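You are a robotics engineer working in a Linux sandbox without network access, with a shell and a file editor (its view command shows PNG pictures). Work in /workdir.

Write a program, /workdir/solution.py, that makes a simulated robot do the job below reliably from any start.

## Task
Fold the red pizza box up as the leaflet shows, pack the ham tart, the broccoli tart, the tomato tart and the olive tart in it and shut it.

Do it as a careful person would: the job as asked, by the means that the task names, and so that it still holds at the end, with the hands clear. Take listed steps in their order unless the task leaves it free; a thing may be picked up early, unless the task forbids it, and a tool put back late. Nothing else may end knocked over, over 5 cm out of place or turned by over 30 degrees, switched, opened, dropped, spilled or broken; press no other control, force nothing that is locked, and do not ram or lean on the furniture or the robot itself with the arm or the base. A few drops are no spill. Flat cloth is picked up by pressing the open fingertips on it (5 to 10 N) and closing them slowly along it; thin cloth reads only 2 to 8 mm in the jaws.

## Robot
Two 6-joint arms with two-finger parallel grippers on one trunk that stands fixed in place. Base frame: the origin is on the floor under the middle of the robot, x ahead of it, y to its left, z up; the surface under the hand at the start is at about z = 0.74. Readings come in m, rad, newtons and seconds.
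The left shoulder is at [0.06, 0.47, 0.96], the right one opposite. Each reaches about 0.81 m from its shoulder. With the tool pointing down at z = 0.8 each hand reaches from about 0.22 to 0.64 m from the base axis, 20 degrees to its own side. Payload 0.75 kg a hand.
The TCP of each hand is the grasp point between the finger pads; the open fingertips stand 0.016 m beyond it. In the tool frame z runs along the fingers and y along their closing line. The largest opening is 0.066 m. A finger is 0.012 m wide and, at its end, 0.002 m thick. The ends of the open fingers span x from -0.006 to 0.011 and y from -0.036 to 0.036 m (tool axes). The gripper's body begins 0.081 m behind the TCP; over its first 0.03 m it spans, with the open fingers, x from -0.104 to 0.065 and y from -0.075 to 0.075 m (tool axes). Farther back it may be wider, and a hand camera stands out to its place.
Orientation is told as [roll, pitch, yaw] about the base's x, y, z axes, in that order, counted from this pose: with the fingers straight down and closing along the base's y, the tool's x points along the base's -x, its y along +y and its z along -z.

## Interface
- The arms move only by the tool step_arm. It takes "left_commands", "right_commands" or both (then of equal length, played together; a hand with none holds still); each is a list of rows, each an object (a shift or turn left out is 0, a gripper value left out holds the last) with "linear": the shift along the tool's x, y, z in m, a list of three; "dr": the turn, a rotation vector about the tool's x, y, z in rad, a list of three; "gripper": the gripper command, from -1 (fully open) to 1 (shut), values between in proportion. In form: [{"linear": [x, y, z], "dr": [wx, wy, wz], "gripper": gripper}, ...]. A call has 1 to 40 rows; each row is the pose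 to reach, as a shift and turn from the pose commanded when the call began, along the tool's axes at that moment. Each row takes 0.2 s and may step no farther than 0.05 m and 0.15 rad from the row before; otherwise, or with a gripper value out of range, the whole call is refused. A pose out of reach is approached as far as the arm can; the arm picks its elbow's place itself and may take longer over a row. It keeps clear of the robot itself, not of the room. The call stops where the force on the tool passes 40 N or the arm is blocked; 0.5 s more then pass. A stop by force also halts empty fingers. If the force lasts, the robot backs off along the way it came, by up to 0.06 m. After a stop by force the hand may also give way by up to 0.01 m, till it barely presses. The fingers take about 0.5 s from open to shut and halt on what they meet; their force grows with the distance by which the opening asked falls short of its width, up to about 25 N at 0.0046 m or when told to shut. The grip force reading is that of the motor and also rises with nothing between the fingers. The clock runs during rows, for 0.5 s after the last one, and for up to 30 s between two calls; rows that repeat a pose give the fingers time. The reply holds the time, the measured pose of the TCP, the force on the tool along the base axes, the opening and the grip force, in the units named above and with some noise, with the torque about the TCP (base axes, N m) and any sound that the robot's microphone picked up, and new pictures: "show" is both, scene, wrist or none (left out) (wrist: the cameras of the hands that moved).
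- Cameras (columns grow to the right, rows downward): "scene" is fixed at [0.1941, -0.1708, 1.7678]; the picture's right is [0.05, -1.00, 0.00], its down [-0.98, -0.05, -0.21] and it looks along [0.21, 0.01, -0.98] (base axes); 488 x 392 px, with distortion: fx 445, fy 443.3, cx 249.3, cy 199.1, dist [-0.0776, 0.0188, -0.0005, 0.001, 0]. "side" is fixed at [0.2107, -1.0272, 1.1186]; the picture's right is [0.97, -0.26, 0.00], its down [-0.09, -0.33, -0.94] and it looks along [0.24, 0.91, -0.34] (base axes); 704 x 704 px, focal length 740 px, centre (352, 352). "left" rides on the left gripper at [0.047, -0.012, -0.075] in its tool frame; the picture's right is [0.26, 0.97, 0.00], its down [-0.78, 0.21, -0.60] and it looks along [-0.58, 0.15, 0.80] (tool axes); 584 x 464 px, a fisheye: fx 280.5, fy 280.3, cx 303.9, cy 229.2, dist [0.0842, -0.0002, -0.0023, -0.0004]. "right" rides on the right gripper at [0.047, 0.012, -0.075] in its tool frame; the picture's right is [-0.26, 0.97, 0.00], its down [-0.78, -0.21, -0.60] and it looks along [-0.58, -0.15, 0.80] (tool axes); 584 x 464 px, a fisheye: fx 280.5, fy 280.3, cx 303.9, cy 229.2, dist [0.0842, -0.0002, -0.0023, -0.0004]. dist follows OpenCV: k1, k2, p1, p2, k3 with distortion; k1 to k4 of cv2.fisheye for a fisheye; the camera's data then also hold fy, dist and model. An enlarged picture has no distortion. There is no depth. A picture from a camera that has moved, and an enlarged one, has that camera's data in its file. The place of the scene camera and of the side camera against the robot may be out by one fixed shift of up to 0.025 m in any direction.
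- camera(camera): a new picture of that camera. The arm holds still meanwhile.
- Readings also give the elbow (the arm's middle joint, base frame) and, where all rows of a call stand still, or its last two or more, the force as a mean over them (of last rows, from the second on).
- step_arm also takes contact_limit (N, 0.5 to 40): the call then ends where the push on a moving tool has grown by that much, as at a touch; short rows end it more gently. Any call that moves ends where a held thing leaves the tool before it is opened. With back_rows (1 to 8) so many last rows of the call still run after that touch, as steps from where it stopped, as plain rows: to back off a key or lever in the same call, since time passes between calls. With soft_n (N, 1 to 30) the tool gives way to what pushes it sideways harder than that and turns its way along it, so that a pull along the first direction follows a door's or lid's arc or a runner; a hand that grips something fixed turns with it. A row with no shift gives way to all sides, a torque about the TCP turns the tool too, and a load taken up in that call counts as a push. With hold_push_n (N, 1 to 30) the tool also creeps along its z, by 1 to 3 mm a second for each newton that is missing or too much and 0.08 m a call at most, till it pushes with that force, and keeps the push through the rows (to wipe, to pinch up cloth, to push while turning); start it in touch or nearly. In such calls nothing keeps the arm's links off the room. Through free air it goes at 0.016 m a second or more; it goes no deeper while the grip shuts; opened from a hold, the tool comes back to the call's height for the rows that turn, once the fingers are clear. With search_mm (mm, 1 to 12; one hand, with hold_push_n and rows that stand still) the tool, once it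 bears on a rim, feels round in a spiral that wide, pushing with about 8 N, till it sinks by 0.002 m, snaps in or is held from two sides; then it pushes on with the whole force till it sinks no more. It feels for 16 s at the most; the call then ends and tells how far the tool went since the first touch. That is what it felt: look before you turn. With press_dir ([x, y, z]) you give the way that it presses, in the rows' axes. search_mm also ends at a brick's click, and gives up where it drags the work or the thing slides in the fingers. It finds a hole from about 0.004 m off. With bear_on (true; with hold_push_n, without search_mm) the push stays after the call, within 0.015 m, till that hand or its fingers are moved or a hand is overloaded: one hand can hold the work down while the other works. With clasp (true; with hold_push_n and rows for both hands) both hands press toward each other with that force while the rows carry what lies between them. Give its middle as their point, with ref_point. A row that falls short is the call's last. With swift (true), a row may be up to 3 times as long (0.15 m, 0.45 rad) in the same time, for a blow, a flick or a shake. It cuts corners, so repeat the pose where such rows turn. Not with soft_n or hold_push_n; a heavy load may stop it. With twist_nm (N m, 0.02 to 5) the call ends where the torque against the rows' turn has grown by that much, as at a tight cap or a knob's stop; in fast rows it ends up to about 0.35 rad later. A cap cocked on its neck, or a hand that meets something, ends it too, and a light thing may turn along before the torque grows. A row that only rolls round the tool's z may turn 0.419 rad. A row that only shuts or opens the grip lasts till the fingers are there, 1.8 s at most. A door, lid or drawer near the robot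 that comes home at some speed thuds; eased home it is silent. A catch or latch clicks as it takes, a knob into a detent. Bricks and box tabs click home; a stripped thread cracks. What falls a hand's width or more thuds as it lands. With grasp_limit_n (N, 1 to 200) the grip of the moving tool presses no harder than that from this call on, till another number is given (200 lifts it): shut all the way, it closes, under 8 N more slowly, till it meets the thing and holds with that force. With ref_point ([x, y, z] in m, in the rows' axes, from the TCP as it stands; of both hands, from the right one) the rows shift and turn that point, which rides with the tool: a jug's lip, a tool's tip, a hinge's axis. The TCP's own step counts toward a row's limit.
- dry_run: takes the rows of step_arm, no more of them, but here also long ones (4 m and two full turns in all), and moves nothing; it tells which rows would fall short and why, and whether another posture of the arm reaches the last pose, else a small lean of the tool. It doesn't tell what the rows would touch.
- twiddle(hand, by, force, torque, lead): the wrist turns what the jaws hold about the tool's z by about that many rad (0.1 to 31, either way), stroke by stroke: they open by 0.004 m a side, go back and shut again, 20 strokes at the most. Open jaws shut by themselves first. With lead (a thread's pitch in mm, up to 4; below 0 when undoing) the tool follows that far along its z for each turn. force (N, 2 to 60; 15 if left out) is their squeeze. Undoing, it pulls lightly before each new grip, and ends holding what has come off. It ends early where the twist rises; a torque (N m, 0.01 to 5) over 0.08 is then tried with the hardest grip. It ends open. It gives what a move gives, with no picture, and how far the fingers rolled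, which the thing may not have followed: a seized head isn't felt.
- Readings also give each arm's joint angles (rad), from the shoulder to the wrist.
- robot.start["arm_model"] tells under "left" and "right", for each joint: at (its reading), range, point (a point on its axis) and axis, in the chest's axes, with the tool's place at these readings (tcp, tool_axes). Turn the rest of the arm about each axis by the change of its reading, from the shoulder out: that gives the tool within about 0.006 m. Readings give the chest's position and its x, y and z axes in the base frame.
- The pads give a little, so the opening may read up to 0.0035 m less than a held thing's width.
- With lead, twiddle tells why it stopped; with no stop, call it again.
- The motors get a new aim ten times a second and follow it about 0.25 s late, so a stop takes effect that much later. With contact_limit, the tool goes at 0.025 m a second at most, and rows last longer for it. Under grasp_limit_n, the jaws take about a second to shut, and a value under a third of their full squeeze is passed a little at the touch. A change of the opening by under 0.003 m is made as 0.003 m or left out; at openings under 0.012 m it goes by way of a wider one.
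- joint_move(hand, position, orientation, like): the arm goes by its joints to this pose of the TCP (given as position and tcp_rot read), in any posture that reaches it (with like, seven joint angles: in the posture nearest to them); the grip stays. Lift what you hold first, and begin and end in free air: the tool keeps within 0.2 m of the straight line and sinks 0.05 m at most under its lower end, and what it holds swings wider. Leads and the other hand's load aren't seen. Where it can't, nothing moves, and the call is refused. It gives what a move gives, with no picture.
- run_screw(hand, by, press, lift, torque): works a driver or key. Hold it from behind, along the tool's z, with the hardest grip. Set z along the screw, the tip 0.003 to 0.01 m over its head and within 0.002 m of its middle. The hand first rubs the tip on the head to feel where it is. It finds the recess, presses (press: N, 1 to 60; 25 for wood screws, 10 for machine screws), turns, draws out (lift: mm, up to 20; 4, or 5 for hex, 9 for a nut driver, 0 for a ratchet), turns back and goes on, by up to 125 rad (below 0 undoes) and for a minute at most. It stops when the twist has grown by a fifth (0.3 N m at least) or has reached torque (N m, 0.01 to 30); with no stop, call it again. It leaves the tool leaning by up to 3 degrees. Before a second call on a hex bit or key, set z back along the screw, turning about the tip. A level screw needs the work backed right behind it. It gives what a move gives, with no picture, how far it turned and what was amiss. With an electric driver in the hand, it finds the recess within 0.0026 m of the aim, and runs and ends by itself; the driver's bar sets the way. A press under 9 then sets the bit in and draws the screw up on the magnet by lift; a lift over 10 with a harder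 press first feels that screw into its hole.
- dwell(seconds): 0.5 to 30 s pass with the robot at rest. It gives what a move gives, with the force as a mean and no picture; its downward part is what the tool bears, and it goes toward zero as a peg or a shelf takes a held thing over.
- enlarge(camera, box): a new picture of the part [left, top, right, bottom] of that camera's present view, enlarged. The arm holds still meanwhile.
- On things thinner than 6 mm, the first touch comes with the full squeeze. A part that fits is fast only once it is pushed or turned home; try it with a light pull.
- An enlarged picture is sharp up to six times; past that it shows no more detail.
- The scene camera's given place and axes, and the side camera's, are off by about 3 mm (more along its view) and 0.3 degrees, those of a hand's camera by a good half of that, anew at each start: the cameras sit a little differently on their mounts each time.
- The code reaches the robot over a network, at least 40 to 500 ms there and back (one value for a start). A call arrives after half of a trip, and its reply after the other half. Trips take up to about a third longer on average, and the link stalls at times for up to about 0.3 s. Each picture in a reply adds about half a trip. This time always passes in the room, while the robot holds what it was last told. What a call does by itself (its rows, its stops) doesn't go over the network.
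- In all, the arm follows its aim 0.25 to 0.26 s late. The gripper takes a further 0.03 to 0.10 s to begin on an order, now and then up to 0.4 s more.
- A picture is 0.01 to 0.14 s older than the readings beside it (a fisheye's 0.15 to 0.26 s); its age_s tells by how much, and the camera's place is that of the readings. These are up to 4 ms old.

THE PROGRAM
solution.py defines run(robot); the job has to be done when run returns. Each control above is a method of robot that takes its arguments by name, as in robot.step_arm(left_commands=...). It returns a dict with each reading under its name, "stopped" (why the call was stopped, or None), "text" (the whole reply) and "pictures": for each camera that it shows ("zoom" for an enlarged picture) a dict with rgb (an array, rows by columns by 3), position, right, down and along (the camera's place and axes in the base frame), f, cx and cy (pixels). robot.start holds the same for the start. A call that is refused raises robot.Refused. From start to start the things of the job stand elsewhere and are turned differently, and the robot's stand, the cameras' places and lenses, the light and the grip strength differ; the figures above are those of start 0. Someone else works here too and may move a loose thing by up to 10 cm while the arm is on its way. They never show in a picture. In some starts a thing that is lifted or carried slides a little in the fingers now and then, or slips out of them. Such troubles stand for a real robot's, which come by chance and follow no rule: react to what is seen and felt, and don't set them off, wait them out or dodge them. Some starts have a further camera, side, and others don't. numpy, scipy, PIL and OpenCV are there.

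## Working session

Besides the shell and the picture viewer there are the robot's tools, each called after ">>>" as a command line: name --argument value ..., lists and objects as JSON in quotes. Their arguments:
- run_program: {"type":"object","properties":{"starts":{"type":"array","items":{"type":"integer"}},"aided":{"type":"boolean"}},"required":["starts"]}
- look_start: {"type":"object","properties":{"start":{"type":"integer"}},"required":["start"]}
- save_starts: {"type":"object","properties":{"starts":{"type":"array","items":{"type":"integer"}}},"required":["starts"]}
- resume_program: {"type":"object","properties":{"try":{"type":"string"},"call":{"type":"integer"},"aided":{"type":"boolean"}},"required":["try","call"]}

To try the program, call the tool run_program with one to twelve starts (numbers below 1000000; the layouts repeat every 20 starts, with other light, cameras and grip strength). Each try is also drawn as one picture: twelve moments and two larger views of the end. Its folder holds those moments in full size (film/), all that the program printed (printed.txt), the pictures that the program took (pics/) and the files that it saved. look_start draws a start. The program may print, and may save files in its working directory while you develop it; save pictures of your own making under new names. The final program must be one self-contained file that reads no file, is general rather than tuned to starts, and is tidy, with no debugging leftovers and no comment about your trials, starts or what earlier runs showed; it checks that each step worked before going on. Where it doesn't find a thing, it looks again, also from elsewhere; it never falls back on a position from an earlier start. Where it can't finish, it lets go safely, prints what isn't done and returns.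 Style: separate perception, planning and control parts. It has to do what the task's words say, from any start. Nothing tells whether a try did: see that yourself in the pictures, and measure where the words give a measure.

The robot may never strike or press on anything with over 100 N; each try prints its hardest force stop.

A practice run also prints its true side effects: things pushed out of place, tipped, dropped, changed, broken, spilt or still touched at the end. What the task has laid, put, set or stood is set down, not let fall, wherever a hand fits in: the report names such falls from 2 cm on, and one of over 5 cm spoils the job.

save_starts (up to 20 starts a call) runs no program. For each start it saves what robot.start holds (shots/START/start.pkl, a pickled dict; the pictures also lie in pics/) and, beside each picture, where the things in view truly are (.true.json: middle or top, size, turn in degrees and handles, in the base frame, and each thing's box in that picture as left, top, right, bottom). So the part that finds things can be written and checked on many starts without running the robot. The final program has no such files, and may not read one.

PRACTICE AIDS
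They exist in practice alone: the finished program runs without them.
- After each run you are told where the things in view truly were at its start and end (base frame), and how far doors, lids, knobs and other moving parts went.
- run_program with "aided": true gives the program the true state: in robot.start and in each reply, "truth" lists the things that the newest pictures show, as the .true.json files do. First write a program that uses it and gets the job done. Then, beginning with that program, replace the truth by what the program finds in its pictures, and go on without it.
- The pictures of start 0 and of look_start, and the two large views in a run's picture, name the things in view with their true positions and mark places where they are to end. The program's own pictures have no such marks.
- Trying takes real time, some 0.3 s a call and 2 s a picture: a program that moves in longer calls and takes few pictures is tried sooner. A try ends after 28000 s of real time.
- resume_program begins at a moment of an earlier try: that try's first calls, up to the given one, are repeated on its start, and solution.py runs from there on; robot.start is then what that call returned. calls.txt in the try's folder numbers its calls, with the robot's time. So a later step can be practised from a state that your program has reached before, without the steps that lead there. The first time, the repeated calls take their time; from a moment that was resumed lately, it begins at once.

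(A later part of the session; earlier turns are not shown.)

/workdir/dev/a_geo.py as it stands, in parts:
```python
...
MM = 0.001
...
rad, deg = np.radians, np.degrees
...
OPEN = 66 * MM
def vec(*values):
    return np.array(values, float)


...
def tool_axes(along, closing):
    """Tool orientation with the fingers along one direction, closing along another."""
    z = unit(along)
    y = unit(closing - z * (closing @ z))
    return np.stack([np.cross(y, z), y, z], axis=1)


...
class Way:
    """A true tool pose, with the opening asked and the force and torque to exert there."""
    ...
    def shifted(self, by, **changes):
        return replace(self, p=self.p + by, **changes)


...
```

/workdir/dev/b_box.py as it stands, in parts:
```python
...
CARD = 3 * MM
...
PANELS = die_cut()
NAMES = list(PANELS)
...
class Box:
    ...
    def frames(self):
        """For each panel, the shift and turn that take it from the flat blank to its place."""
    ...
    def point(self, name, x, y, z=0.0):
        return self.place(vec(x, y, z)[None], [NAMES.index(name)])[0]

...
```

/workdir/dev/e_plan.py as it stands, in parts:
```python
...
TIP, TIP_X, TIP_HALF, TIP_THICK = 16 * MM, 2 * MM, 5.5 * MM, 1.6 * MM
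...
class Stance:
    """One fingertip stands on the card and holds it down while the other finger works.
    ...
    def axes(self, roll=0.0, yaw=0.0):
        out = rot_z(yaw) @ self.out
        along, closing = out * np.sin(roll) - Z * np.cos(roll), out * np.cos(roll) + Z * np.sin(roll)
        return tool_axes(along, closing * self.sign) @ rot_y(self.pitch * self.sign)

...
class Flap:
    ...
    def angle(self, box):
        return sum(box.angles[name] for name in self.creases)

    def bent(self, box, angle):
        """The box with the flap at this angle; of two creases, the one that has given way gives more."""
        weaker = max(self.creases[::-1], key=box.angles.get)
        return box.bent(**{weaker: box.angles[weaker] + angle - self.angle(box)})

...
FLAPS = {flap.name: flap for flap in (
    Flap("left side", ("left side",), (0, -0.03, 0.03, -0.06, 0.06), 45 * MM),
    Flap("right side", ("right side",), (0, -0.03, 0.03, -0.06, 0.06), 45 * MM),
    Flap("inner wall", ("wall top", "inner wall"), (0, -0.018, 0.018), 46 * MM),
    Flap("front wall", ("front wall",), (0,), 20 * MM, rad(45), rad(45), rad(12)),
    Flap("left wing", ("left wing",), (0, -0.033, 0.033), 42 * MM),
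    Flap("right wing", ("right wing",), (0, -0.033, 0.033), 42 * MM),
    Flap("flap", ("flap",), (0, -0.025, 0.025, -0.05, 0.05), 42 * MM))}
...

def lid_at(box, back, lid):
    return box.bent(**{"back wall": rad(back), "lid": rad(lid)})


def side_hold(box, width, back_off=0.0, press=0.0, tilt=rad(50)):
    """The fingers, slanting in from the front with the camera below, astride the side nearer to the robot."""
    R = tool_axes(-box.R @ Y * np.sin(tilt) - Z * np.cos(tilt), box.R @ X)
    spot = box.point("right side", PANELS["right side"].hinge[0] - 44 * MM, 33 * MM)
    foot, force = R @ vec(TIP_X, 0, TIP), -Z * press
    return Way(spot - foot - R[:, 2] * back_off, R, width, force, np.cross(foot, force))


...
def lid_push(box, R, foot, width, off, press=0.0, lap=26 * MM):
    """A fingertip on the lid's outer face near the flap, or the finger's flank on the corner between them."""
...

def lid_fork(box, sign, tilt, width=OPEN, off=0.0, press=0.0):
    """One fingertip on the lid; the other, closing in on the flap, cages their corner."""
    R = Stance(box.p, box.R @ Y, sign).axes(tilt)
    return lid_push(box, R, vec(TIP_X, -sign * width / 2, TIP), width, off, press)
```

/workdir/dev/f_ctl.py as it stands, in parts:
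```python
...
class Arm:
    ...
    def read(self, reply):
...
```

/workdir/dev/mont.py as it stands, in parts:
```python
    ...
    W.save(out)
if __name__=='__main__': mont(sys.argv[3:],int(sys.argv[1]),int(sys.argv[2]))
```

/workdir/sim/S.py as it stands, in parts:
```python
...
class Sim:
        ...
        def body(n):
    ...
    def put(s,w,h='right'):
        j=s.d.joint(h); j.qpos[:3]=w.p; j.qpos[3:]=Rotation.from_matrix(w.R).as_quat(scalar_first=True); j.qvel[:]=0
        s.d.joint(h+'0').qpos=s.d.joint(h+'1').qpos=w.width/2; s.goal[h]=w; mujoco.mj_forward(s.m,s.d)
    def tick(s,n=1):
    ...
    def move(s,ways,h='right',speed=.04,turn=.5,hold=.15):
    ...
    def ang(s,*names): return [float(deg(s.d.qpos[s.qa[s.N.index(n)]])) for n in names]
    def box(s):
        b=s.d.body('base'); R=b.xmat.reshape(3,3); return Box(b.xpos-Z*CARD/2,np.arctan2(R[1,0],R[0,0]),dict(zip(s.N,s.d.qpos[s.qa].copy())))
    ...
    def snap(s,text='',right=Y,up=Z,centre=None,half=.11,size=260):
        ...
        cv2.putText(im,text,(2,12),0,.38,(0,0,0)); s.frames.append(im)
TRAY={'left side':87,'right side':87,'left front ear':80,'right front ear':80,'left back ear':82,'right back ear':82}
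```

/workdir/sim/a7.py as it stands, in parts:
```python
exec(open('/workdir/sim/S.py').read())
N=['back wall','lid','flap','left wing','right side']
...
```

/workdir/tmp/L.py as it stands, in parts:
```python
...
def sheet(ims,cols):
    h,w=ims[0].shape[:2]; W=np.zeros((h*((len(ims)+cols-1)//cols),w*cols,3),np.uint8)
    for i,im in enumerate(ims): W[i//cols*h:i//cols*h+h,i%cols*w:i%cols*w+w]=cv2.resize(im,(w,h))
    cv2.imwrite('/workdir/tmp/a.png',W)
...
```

```bash
cd /workdir
python3 - <<'E'
s=open('dev/e_plan.py').read()
i=s.index('def lid_fork'); s=s[:i]
s+='''def lid_fork(box, sign, tilt, width=OPEN, off=0.0, press=0.0):
    """One fingertip on the lid, the other ahead of it and beyond the flap."""
    R = Stance(box.p, box.R @ Y, sign).axes(tilt)
    return lid_push(box, R, vec(TIP_X, -sign * width / 2, TIP), width, off, press, LID_LAP)


def lid_cage(box, sign, press=0.0):
    """One fingertip on the lid and one on its flap, which is thereby held at its angle."""
    crease = PANELS["flap"].hinge[1]
    rear = box.point("lid", -20 * MM, crease + LID_LAP, -CARD / 2)
    span = box.point("flap", -20 * MM, crease - FLAP_LAP, -CARD / 2) - rear
    return lid_fork(box, sign, np.arctan2(span[2], span @ box.R @ Y), np.linalg.norm(span) - MM, press=press)


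'''
s=s.replace('def lid_at','LID_LAP, FLAP_LAP = 32 * MM, 28 * MM\n\n\ndef lid_at').replace('''def lid_at(box, back, lid):
    return box.bent(**{"back wall": rad(back), "lid": rad(lid)})''','''def lid_at(box, *angles):
    """The box with its back wall, lid and perhaps flap at these angles in degrees."""
    return box.bent(**dict(zip(("back wall", "lid", "flap"), rad(angles))))''')
open('dev/e_plan.py','w').write(s)
E
cat > sim/a8.py <<'E'
exec(open('/workdir/sim/S.py').read())
N=['back wall','lid','flap']
def trial(i,REST,PATH,show=True):
    rng=np.random.default_rng(i)
    sl,sb,sf,mu,muf,muc=rng.uniform((.7,.85,.7,.45,.5,.35),(1.15,1.2,1.15,.7,.7,.55)); err=rng.uniform(-3,3,2); errl=rng.uniform(-2,2,3); rest=REST+rng.uniform(-4,4)
    S=Sim({**TRAY,'left side':90,'right side':90,'left front ear':90,'right front ear':90,'front wall':90,'wall top':90,'inner wall':90,'left wing':91,'right wing':91,'flap':rest,'back wall':45,'lid':8},peak={'back wall':85},scale={'lid':sl,'back wall':sb,'flap':sf},mu_c=muc,mu_t=mu,mu_f=muf,My=.4,lock=True); S.tick(50)
    S.m.body('base').mass+=.1
    b=S.box(); bl=replace(b,p=b.p+errl*MM); b.p=b.p+vec(0,*err)*MM; sn=lambda t:S.snap(t,centre=vec(.4,-.25,.88),half=.18,size=300)
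    S.put(side_hold(bl,.02),'left'); S.move([side_hold(bl,0.),side_hold(bl,0.,press=16)],'left')
    S.put(lid_fork(lid_at(b,45,8),1,rad(80),off=.03)); sn('put'); L=[]
    rp=lambda:L.append('+'.join(f'{a:.0f}' for a in S.ang(*N))+f'/{(S.box().p[1]+.23)*1000:.0f}')
    S.move([lid_fork(lid_at(b,60,12),1,rad(80)),lid_cage(lid_at(b,80,15,REST),1),lid_cage(lid_at(b,92,22,REST+8),1,2)],speed=.1); sn('release')
    S.move([side_hold(bl,0.),side_hold(bl,.012),side_hold(bl,.012,.05),side_hold(bl,.012,.05).shifted(Y*.15)],'left',speed=.15); rp()
    for p in PATH: S.move([lid_cage(lid_at(b,*p),1,2)],speed=.08); rp(); sn(str(p))
    S.move([lid_fork(lid_at(b,87,84),1,rad(-12),.056,press=5),lid_fork(lid_at(b,87,94),1,rad(-8),.056,press=14)]); rp()
    S.move([S.goal['right'].shifted(Z*.06,force=0*Z)],hold=1); rp(); ok=sum(S.ang(*N[:2]))>177 and S.ang('flap')[0]>70
    if show: print('ok ' if ok else 'BAD',(vec(sl,sb,sf,mu,muf,muc)*100).round().astype(int),int(rest),err.round(),*L)
    return ok,S
if __name__=='__main__':
  for i in range(12): ok,S=trial(i,58,((90,45,72),(87,64,90),(86,74,104),(86,83,100)))
  sheet(S.frames,6)
E
python3 sim/a8.py
```

```text
BAD [99 94 72 45 66 53] 54 [1. 1.] 66+54+4/2 74+55+24/10 81+59+38/10 87+76+11/-27 88+83+12/-27 88+91+1/-27 86+73+21/-21
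BAD [ 93 118  76  69  56  43] 58 [ 2. -1.] 83+34+60/2 82+55+63/2 85+67+82/1 87+75+75/-12 87+83+67/-13 88+90+16/-13 86+73+36/-13
BAD [ 82  95 107  47  62  50] 55 [-2. -3.] 80+37+60/2 80+56+65/2 86+69+66/-12 87+77+64/-21 88+84+62/-21 88+90+14/-21 87+74+34/-21
BAD [ 74  93 106  60  52  44] 58 [-0. -2.] 81+36+60/2 82+55+65/2 86+68+70/-8 87+77+68/-17 88+84+63/-18 88+90+15/-18 87+74+35/-18
BAD [112 103 114  47  62  43] 57 [ 2. -2.] 89+26+66/2 88+49+68/2 86+68+70/-6 87+76+68/-15 88+84+64/-16 89+89+15/-16 86+73+35/-11
BAD [106 113  93  52  51  43] 55 [-1. -3.] 85+30+64/1 82+55+64/1 86+68+71/-8 87+76+69/-18 88+84+64/-18 88+90+15/-18 87+74+35/-18
BAD [94 97 87 54 70 48] 60 [ 1. -1.] 89+26+66/1 88+48+69/1 85+67+77/-3 87+76+74/-13 88+83+66/-15 88+90+15/-15 86+73+35/-14
BAD [ 98 116 105  51  56  52] 56 [-3.  2.] 82+32+61/3 80+55+66/3 85+67+70/-10 87+75+68/-20 87+83+66/-20 88+90+15/-20 86+73+35/-20
BAD [ 85 120  84  65  67  43] 56 [-0. -1.] 78+40+58/2 81+56+64/3 85+67+73/-6 87+76+70/-16 88+84+64/-17 88+90+15/-17 86+74+35/-17
BAD [109  95  97  64  64  53] 54 [2. 3.] 69+51+6/1 77+55+21/2 85+65+16/-13 87+75+14/-25 87+82+14/-25 88+91+1/-25 86+73+21/-19
BAD [113  92 107  49  60  38] 56 [1. 2.] 66+53+10/2 78+56+21/2 86+68+16/-23 87+76+18/-30 88+82+18/-30 90+89+5/-30 86+73+24/-20
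BAD [ 76 102  97  46  53  54] 58 [-3. -2.] 77+39+61/5 78+55+74/10 85+68+67/-13 87+77+68/-20 88+84+64/-21 88+90+15/-21 86+74+35/-21
```

```bash
cd /workdir && cat >> dev/e_plan.py <<'E'
def flap_tuck(box, off=0.0, push=0.0, tilt=rad(50)):
    """Both fingertips, side by side and slanting in from the front, on the flap's outer face."""
    R = tool_axes(-box.R @ Y * np.sin(tilt) - Z * np.cos(tilt), box.R @ X)
    normal = box.frames()[1][NAMES.index("flap")][:, 2]
    spot = box.point("flap", -20 * MM, PANELS["flap"].hinge[1] - FLAP_LAP, -CARD / 2 - off - TIP_HALF * abs(R[:, 0] @ normal))
    return Way(spot - R @ vec(TIP_X, 0, TIP), R, 40 * MM, normal * push)


def back_stop(box, sign, off=0.0, push=0.0, tilt=rad(40)):
    """The shut fingertips against the top of the back wall."""
    R = Stance(box.p, box.R @ Y, sign).axes(tilt)
    spot = box.point("back wall", -20 * MM, PANELS["lid"].hinge[1] + 11 * MM, -CARD / 2 - TIP_THICK - off)
    return Way(spot - R @ vec(TIP_X, 0, TIP), R, 0.0, box.R @ Y * push)


E
sed -i 's/LID_LAP, FLAP_LAP = 32 \* MM, 28 \* MM/LID_LAP, FLAP_LAP = 30 * MM, 25 * MM/' dev/e_plan.py
cat > sim/a8.py <<'E'
exec(open('/workdir/sim/S.py').read())
N=['back wall','lid','flap']
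def trial(i,REST,show=True,E=2.5):
    rng=np.random.default_rng(i)
    sl,sb,sf,mu,muf,muc=rng.uniform((.7,.85,.7,.45,.5,.35),(1.15,1.2,1.15,.7,.7,.55)); err=rng.uniform(-E,E,2); errl=rng.uniform(-2,2,3); rest=REST+rng.uniform(-4,4)
    S=Sim({**TRAY,'left side':90,'right side':90,'left front ear':90,'right front ear':90,'front wall':90,'wall top':90,'inner wall':90,'left wing':91,'right wing':91,'flap':rest,'back wall':45,'lid':8},peak={'back wall':85},scale={'lid':sl,'back wall':sb,'flap':sf},mu_c=muc,mu_t=mu,mu_f=muf,My=.4,lock=True); S.tick(50)
    S.m.body('base').mass+=.1
    b=S.box(); bl=replace(b,p=b.p+errl*MM); b.p=b.p+vec(0,*err)*MM; sn=lambda t:S.snap(t,centre=vec(.4,-.23,.88),half=.2,size=300)
    S.put(side_hold(bl,.02),'left'); S.move([side_hold(bl,0.),side_hold(bl,0.,press=16)],'left')
    S.put(lid_fork(lid_at(b,40,5),1,rad(62),0.)); L=[]
    rp=lambda:L.append('+'.join(f'{a:.0f}' for a in S.ang(*N))+f'/{(S.box().p[1]+.23)*1000:.0f}')
    S.move([lid_fork(lid_at(b,a,13),1,rad(65),0.) for a in (50,65,84)]+[lid_fork(lid_at(b,84,13),1,rad(65),.048),lid_cage(lid_at(b,92,22,REST+10),1,2)],speed=.1); sn('release')
    S.move([side_hold(bl,0.),side_hold(bl,.012),side_hold(bl,.012,.05),side_hold(bl,.012,.05).shifted(Y*.08)],'left',speed=.15); rp()
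    S.move([lid_cage(lid_at(b,*p),1,2) for p in ((90,42,REST+10),(87,60,REST+6))]+[lid_fork(lid_at(b,87,60),1,rad(38),w,press=2) for w in (.048,0.)],speed=.08); rp()
    S.move([flap_tuck(lid_at(bl,87,60,REST),.02).shifted(Y*.07),flap_tuck(lid_at(bl,87,60,REST),.02),flap_tuck(lid_at(bl,87,62,REST+14),push=3)],'left',speed=.08); rp(); sn('over')
    S.move([S.goal['right'].shifted(Z*.01-Y*.02,force=0*Z),back_stop(lid_at(b,88),1,.02).shifted(Z*.04),back_stop(lid_at(b,88),1,.02),back_stop(lid_at(b,88),1,push=4)],speed=.1); rp(); sn('stop')
    for p,F in (((88,68,86),7),((88,72,101),11),((88,81,99),11)):
        S.move({'left':[flap_tuck(lid_at(bl,*p),push=F)],'right':[back_stop(lid_at(b,88),1,push=F-1)]}); rp(); sn(str(p))
    S.move({'left':[flap_tuck(lid_at(bl,*p),.012).shifted(Z*.008)],'right':[back_stop(lid_at(b,88),1,.005)]},hold=.5); rp()
    S.move([S.goal['left'].shifted(Y*.1)],'left',speed=.2)
    S.move([S.goal['right'].shifted(Z*.08),lid_fork(lid_at(b,87,78),1,rad(10),0.),lid_fork(lid_at(b,87,94),1,rad(10),0.,press=10)],speed=.1)
    S.move([S.goal['right'].shifted(Z*.06,force=0*Z)],hold=1); rp(); ok=sum(S.ang(*N[:2]))>177 and S.ang('flap')[0]>70
    if show: print('ok ' if ok else 'BAD',(vec(sl,sb,sf,mu,muf,muc)*100).round().astype(int),int(rest),*L)
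    return ok,S
if __name__=='__main__':
  for i in range(12): ok,S=trial(i,60)
  sheet(S.frames,6)
E
python3 sim/a8.py
```

```text
BAD [99 94 72 45 66 53] 56 88+26+65/2 88+56+56/8 85+63+75/4 85+63+74/3 86+69+83/3 86+72+97/2 87+80+97/1 87+80+92/1 83+59+42/68
BAD [ 93 118  76  69  56  43] 60 82+35+63/2 85+62+60/5 85+63+81/5 84+63+82/5 86+69+93/4 86+72+107/3 87+80+106/2 87+78+71/-1 55+51+60/167
BAD [ 82  95 107  47  62  50] 57 79+38+62/2 84+61+57/10 85+65+68/-0 85+64+71/1 86+71+76/-0 86+74+89/-1 87+79+89/-2 87+77+65/-4 50+47+58/194
ok  [ 74  93 106  60  52  44] 60 80+37+62/2 85+62+60/5 85+65+72/-0 85+64+77/2 86+70+84/1 86+74+97/0 87+82+95/-1 87+81+92/-1 88+94+83/-1
ok  [112 103 114  47  62  43] 59 89+26+69/2 90+55+60/9 85+65+71/3 86+63+74/3 86+70+81/2 86+73+93/2 87+81+93/0 87+81+92/1 88+94+83/1
BAD [106 113  93  52  51  43] 57 84+33+65/2 85+61+58/8 85+63+77/6 85+63+75/4 86+69+81/2 86+72+94/1 87+80+93/0 87+76+69/-3 52+46+58/199
BAD [94 97 87 54 70 48] 62 88+27+69/2 87+58+63/7 85+64+79/3 85+64+80/3 86+70+91/2 86+73+104/2 87+82+103/1 87+76+76/-2 57+50+63/164
ok  [ 98 116 105  51  56  52] 58 81+34+63/4 84+59+58/14 85+64+73/1 85+64+75/1 86+70+81/-0 86+73+93/-1 87+81+92/-2 87+80+92/-2 88+94+84/-2
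ok  [ 85 120  84  65  67  43] 58 77+40+60/1 84+61+58/8 85+64+78/4 85+64+77/3 86+70+85/2 86+73+99/1 87+81+97/0 87+81+92/-0 88+94+83/-0
ok  [109  95  97  64  64  53] 56 90+25+63/1 90+54+57/5 85+64+76/4 88+60+77/1 87+69+82/1 86+73+95/1 87+81+96/1 87+81+92/1 88+93+84/1
BAD [113  92 107  49  60  38] 58 90+24+66/2 90+52+59/12 85+64+72/4 88+60+74/1 87+69+80/1 86+72+93/1 87+80+93/1 87+77+67/-2 57+47+59/172
BAD [ 76 102  97  46  53  54] 60 76+40+63/5 84+60+60/16 85+65+72/2 85+65+72/2 86+71+78/-0 86+74+91/-1 87+79+92/-2 87+79+90/-2 49+47+61/196
```

```bash
cd /workdir; wc dev/*.py sim/*.py
```

```text
   143    642   4640 dev/a_geo.py
   149    812   6031 dev/b_box.py
   235   1423  10783 dev/c_see.py
    23     80   1292 dev/cal0.py
    17     36    927 dev/e1.py
    26     77   1828 dev/e10.py
     3      9    143 dev/e11.py
     8     22    378 dev/e12.py
    10     30    506 dev/e13.py
    19     50   1230 dev/e14.py
    10     25    516 dev/e15.py
    34     93   2377 dev/e16.py
     8     21    489 dev/e17.py
     7     18    327 dev/e18.py
    36    125   3109 dev/e19.py
    22     57   1283 dev/e2.py
    15     44    980 dev/e20.py
    16     43   1008 dev/e3.py
    22     63   1104 dev/e4.py
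    19     56   1286 dev/e5.py
    13     37   1051 dev/e6.py
    23     65   1436 dev/e7.py
    16     51   1239 dev/e8.py
    26     84   1891 dev/e9.py
   354   2592  17611 dev/e_plan.py
   185    904   7974 dev/f_ctl.py
   200   1154  10708 dev/g_job.py
    33     97   1954 dev/kin0.py
    70    268   3707 dev/lib0.py
    11     35    577 dev/mont.py
    31    143   2035 dev/pin0.py
    59    158   3681 dev/vis0.py
    53    309   3919 dev/x_dev.py
    84    500   7458 sim/S.py
    10     47    647 sim/a1.py
    24     73   1460 sim/a2.py
    24     95   1450 sim/a3.py
    25     97   1503 sim/a4.py
    13     60    852 sim/a5.py
    13     65   1051 sim/a6.py
    18     67   1582 sim/a7.py
    27     99   2727 sim/a8.py
  2134  10726 116750 total
```

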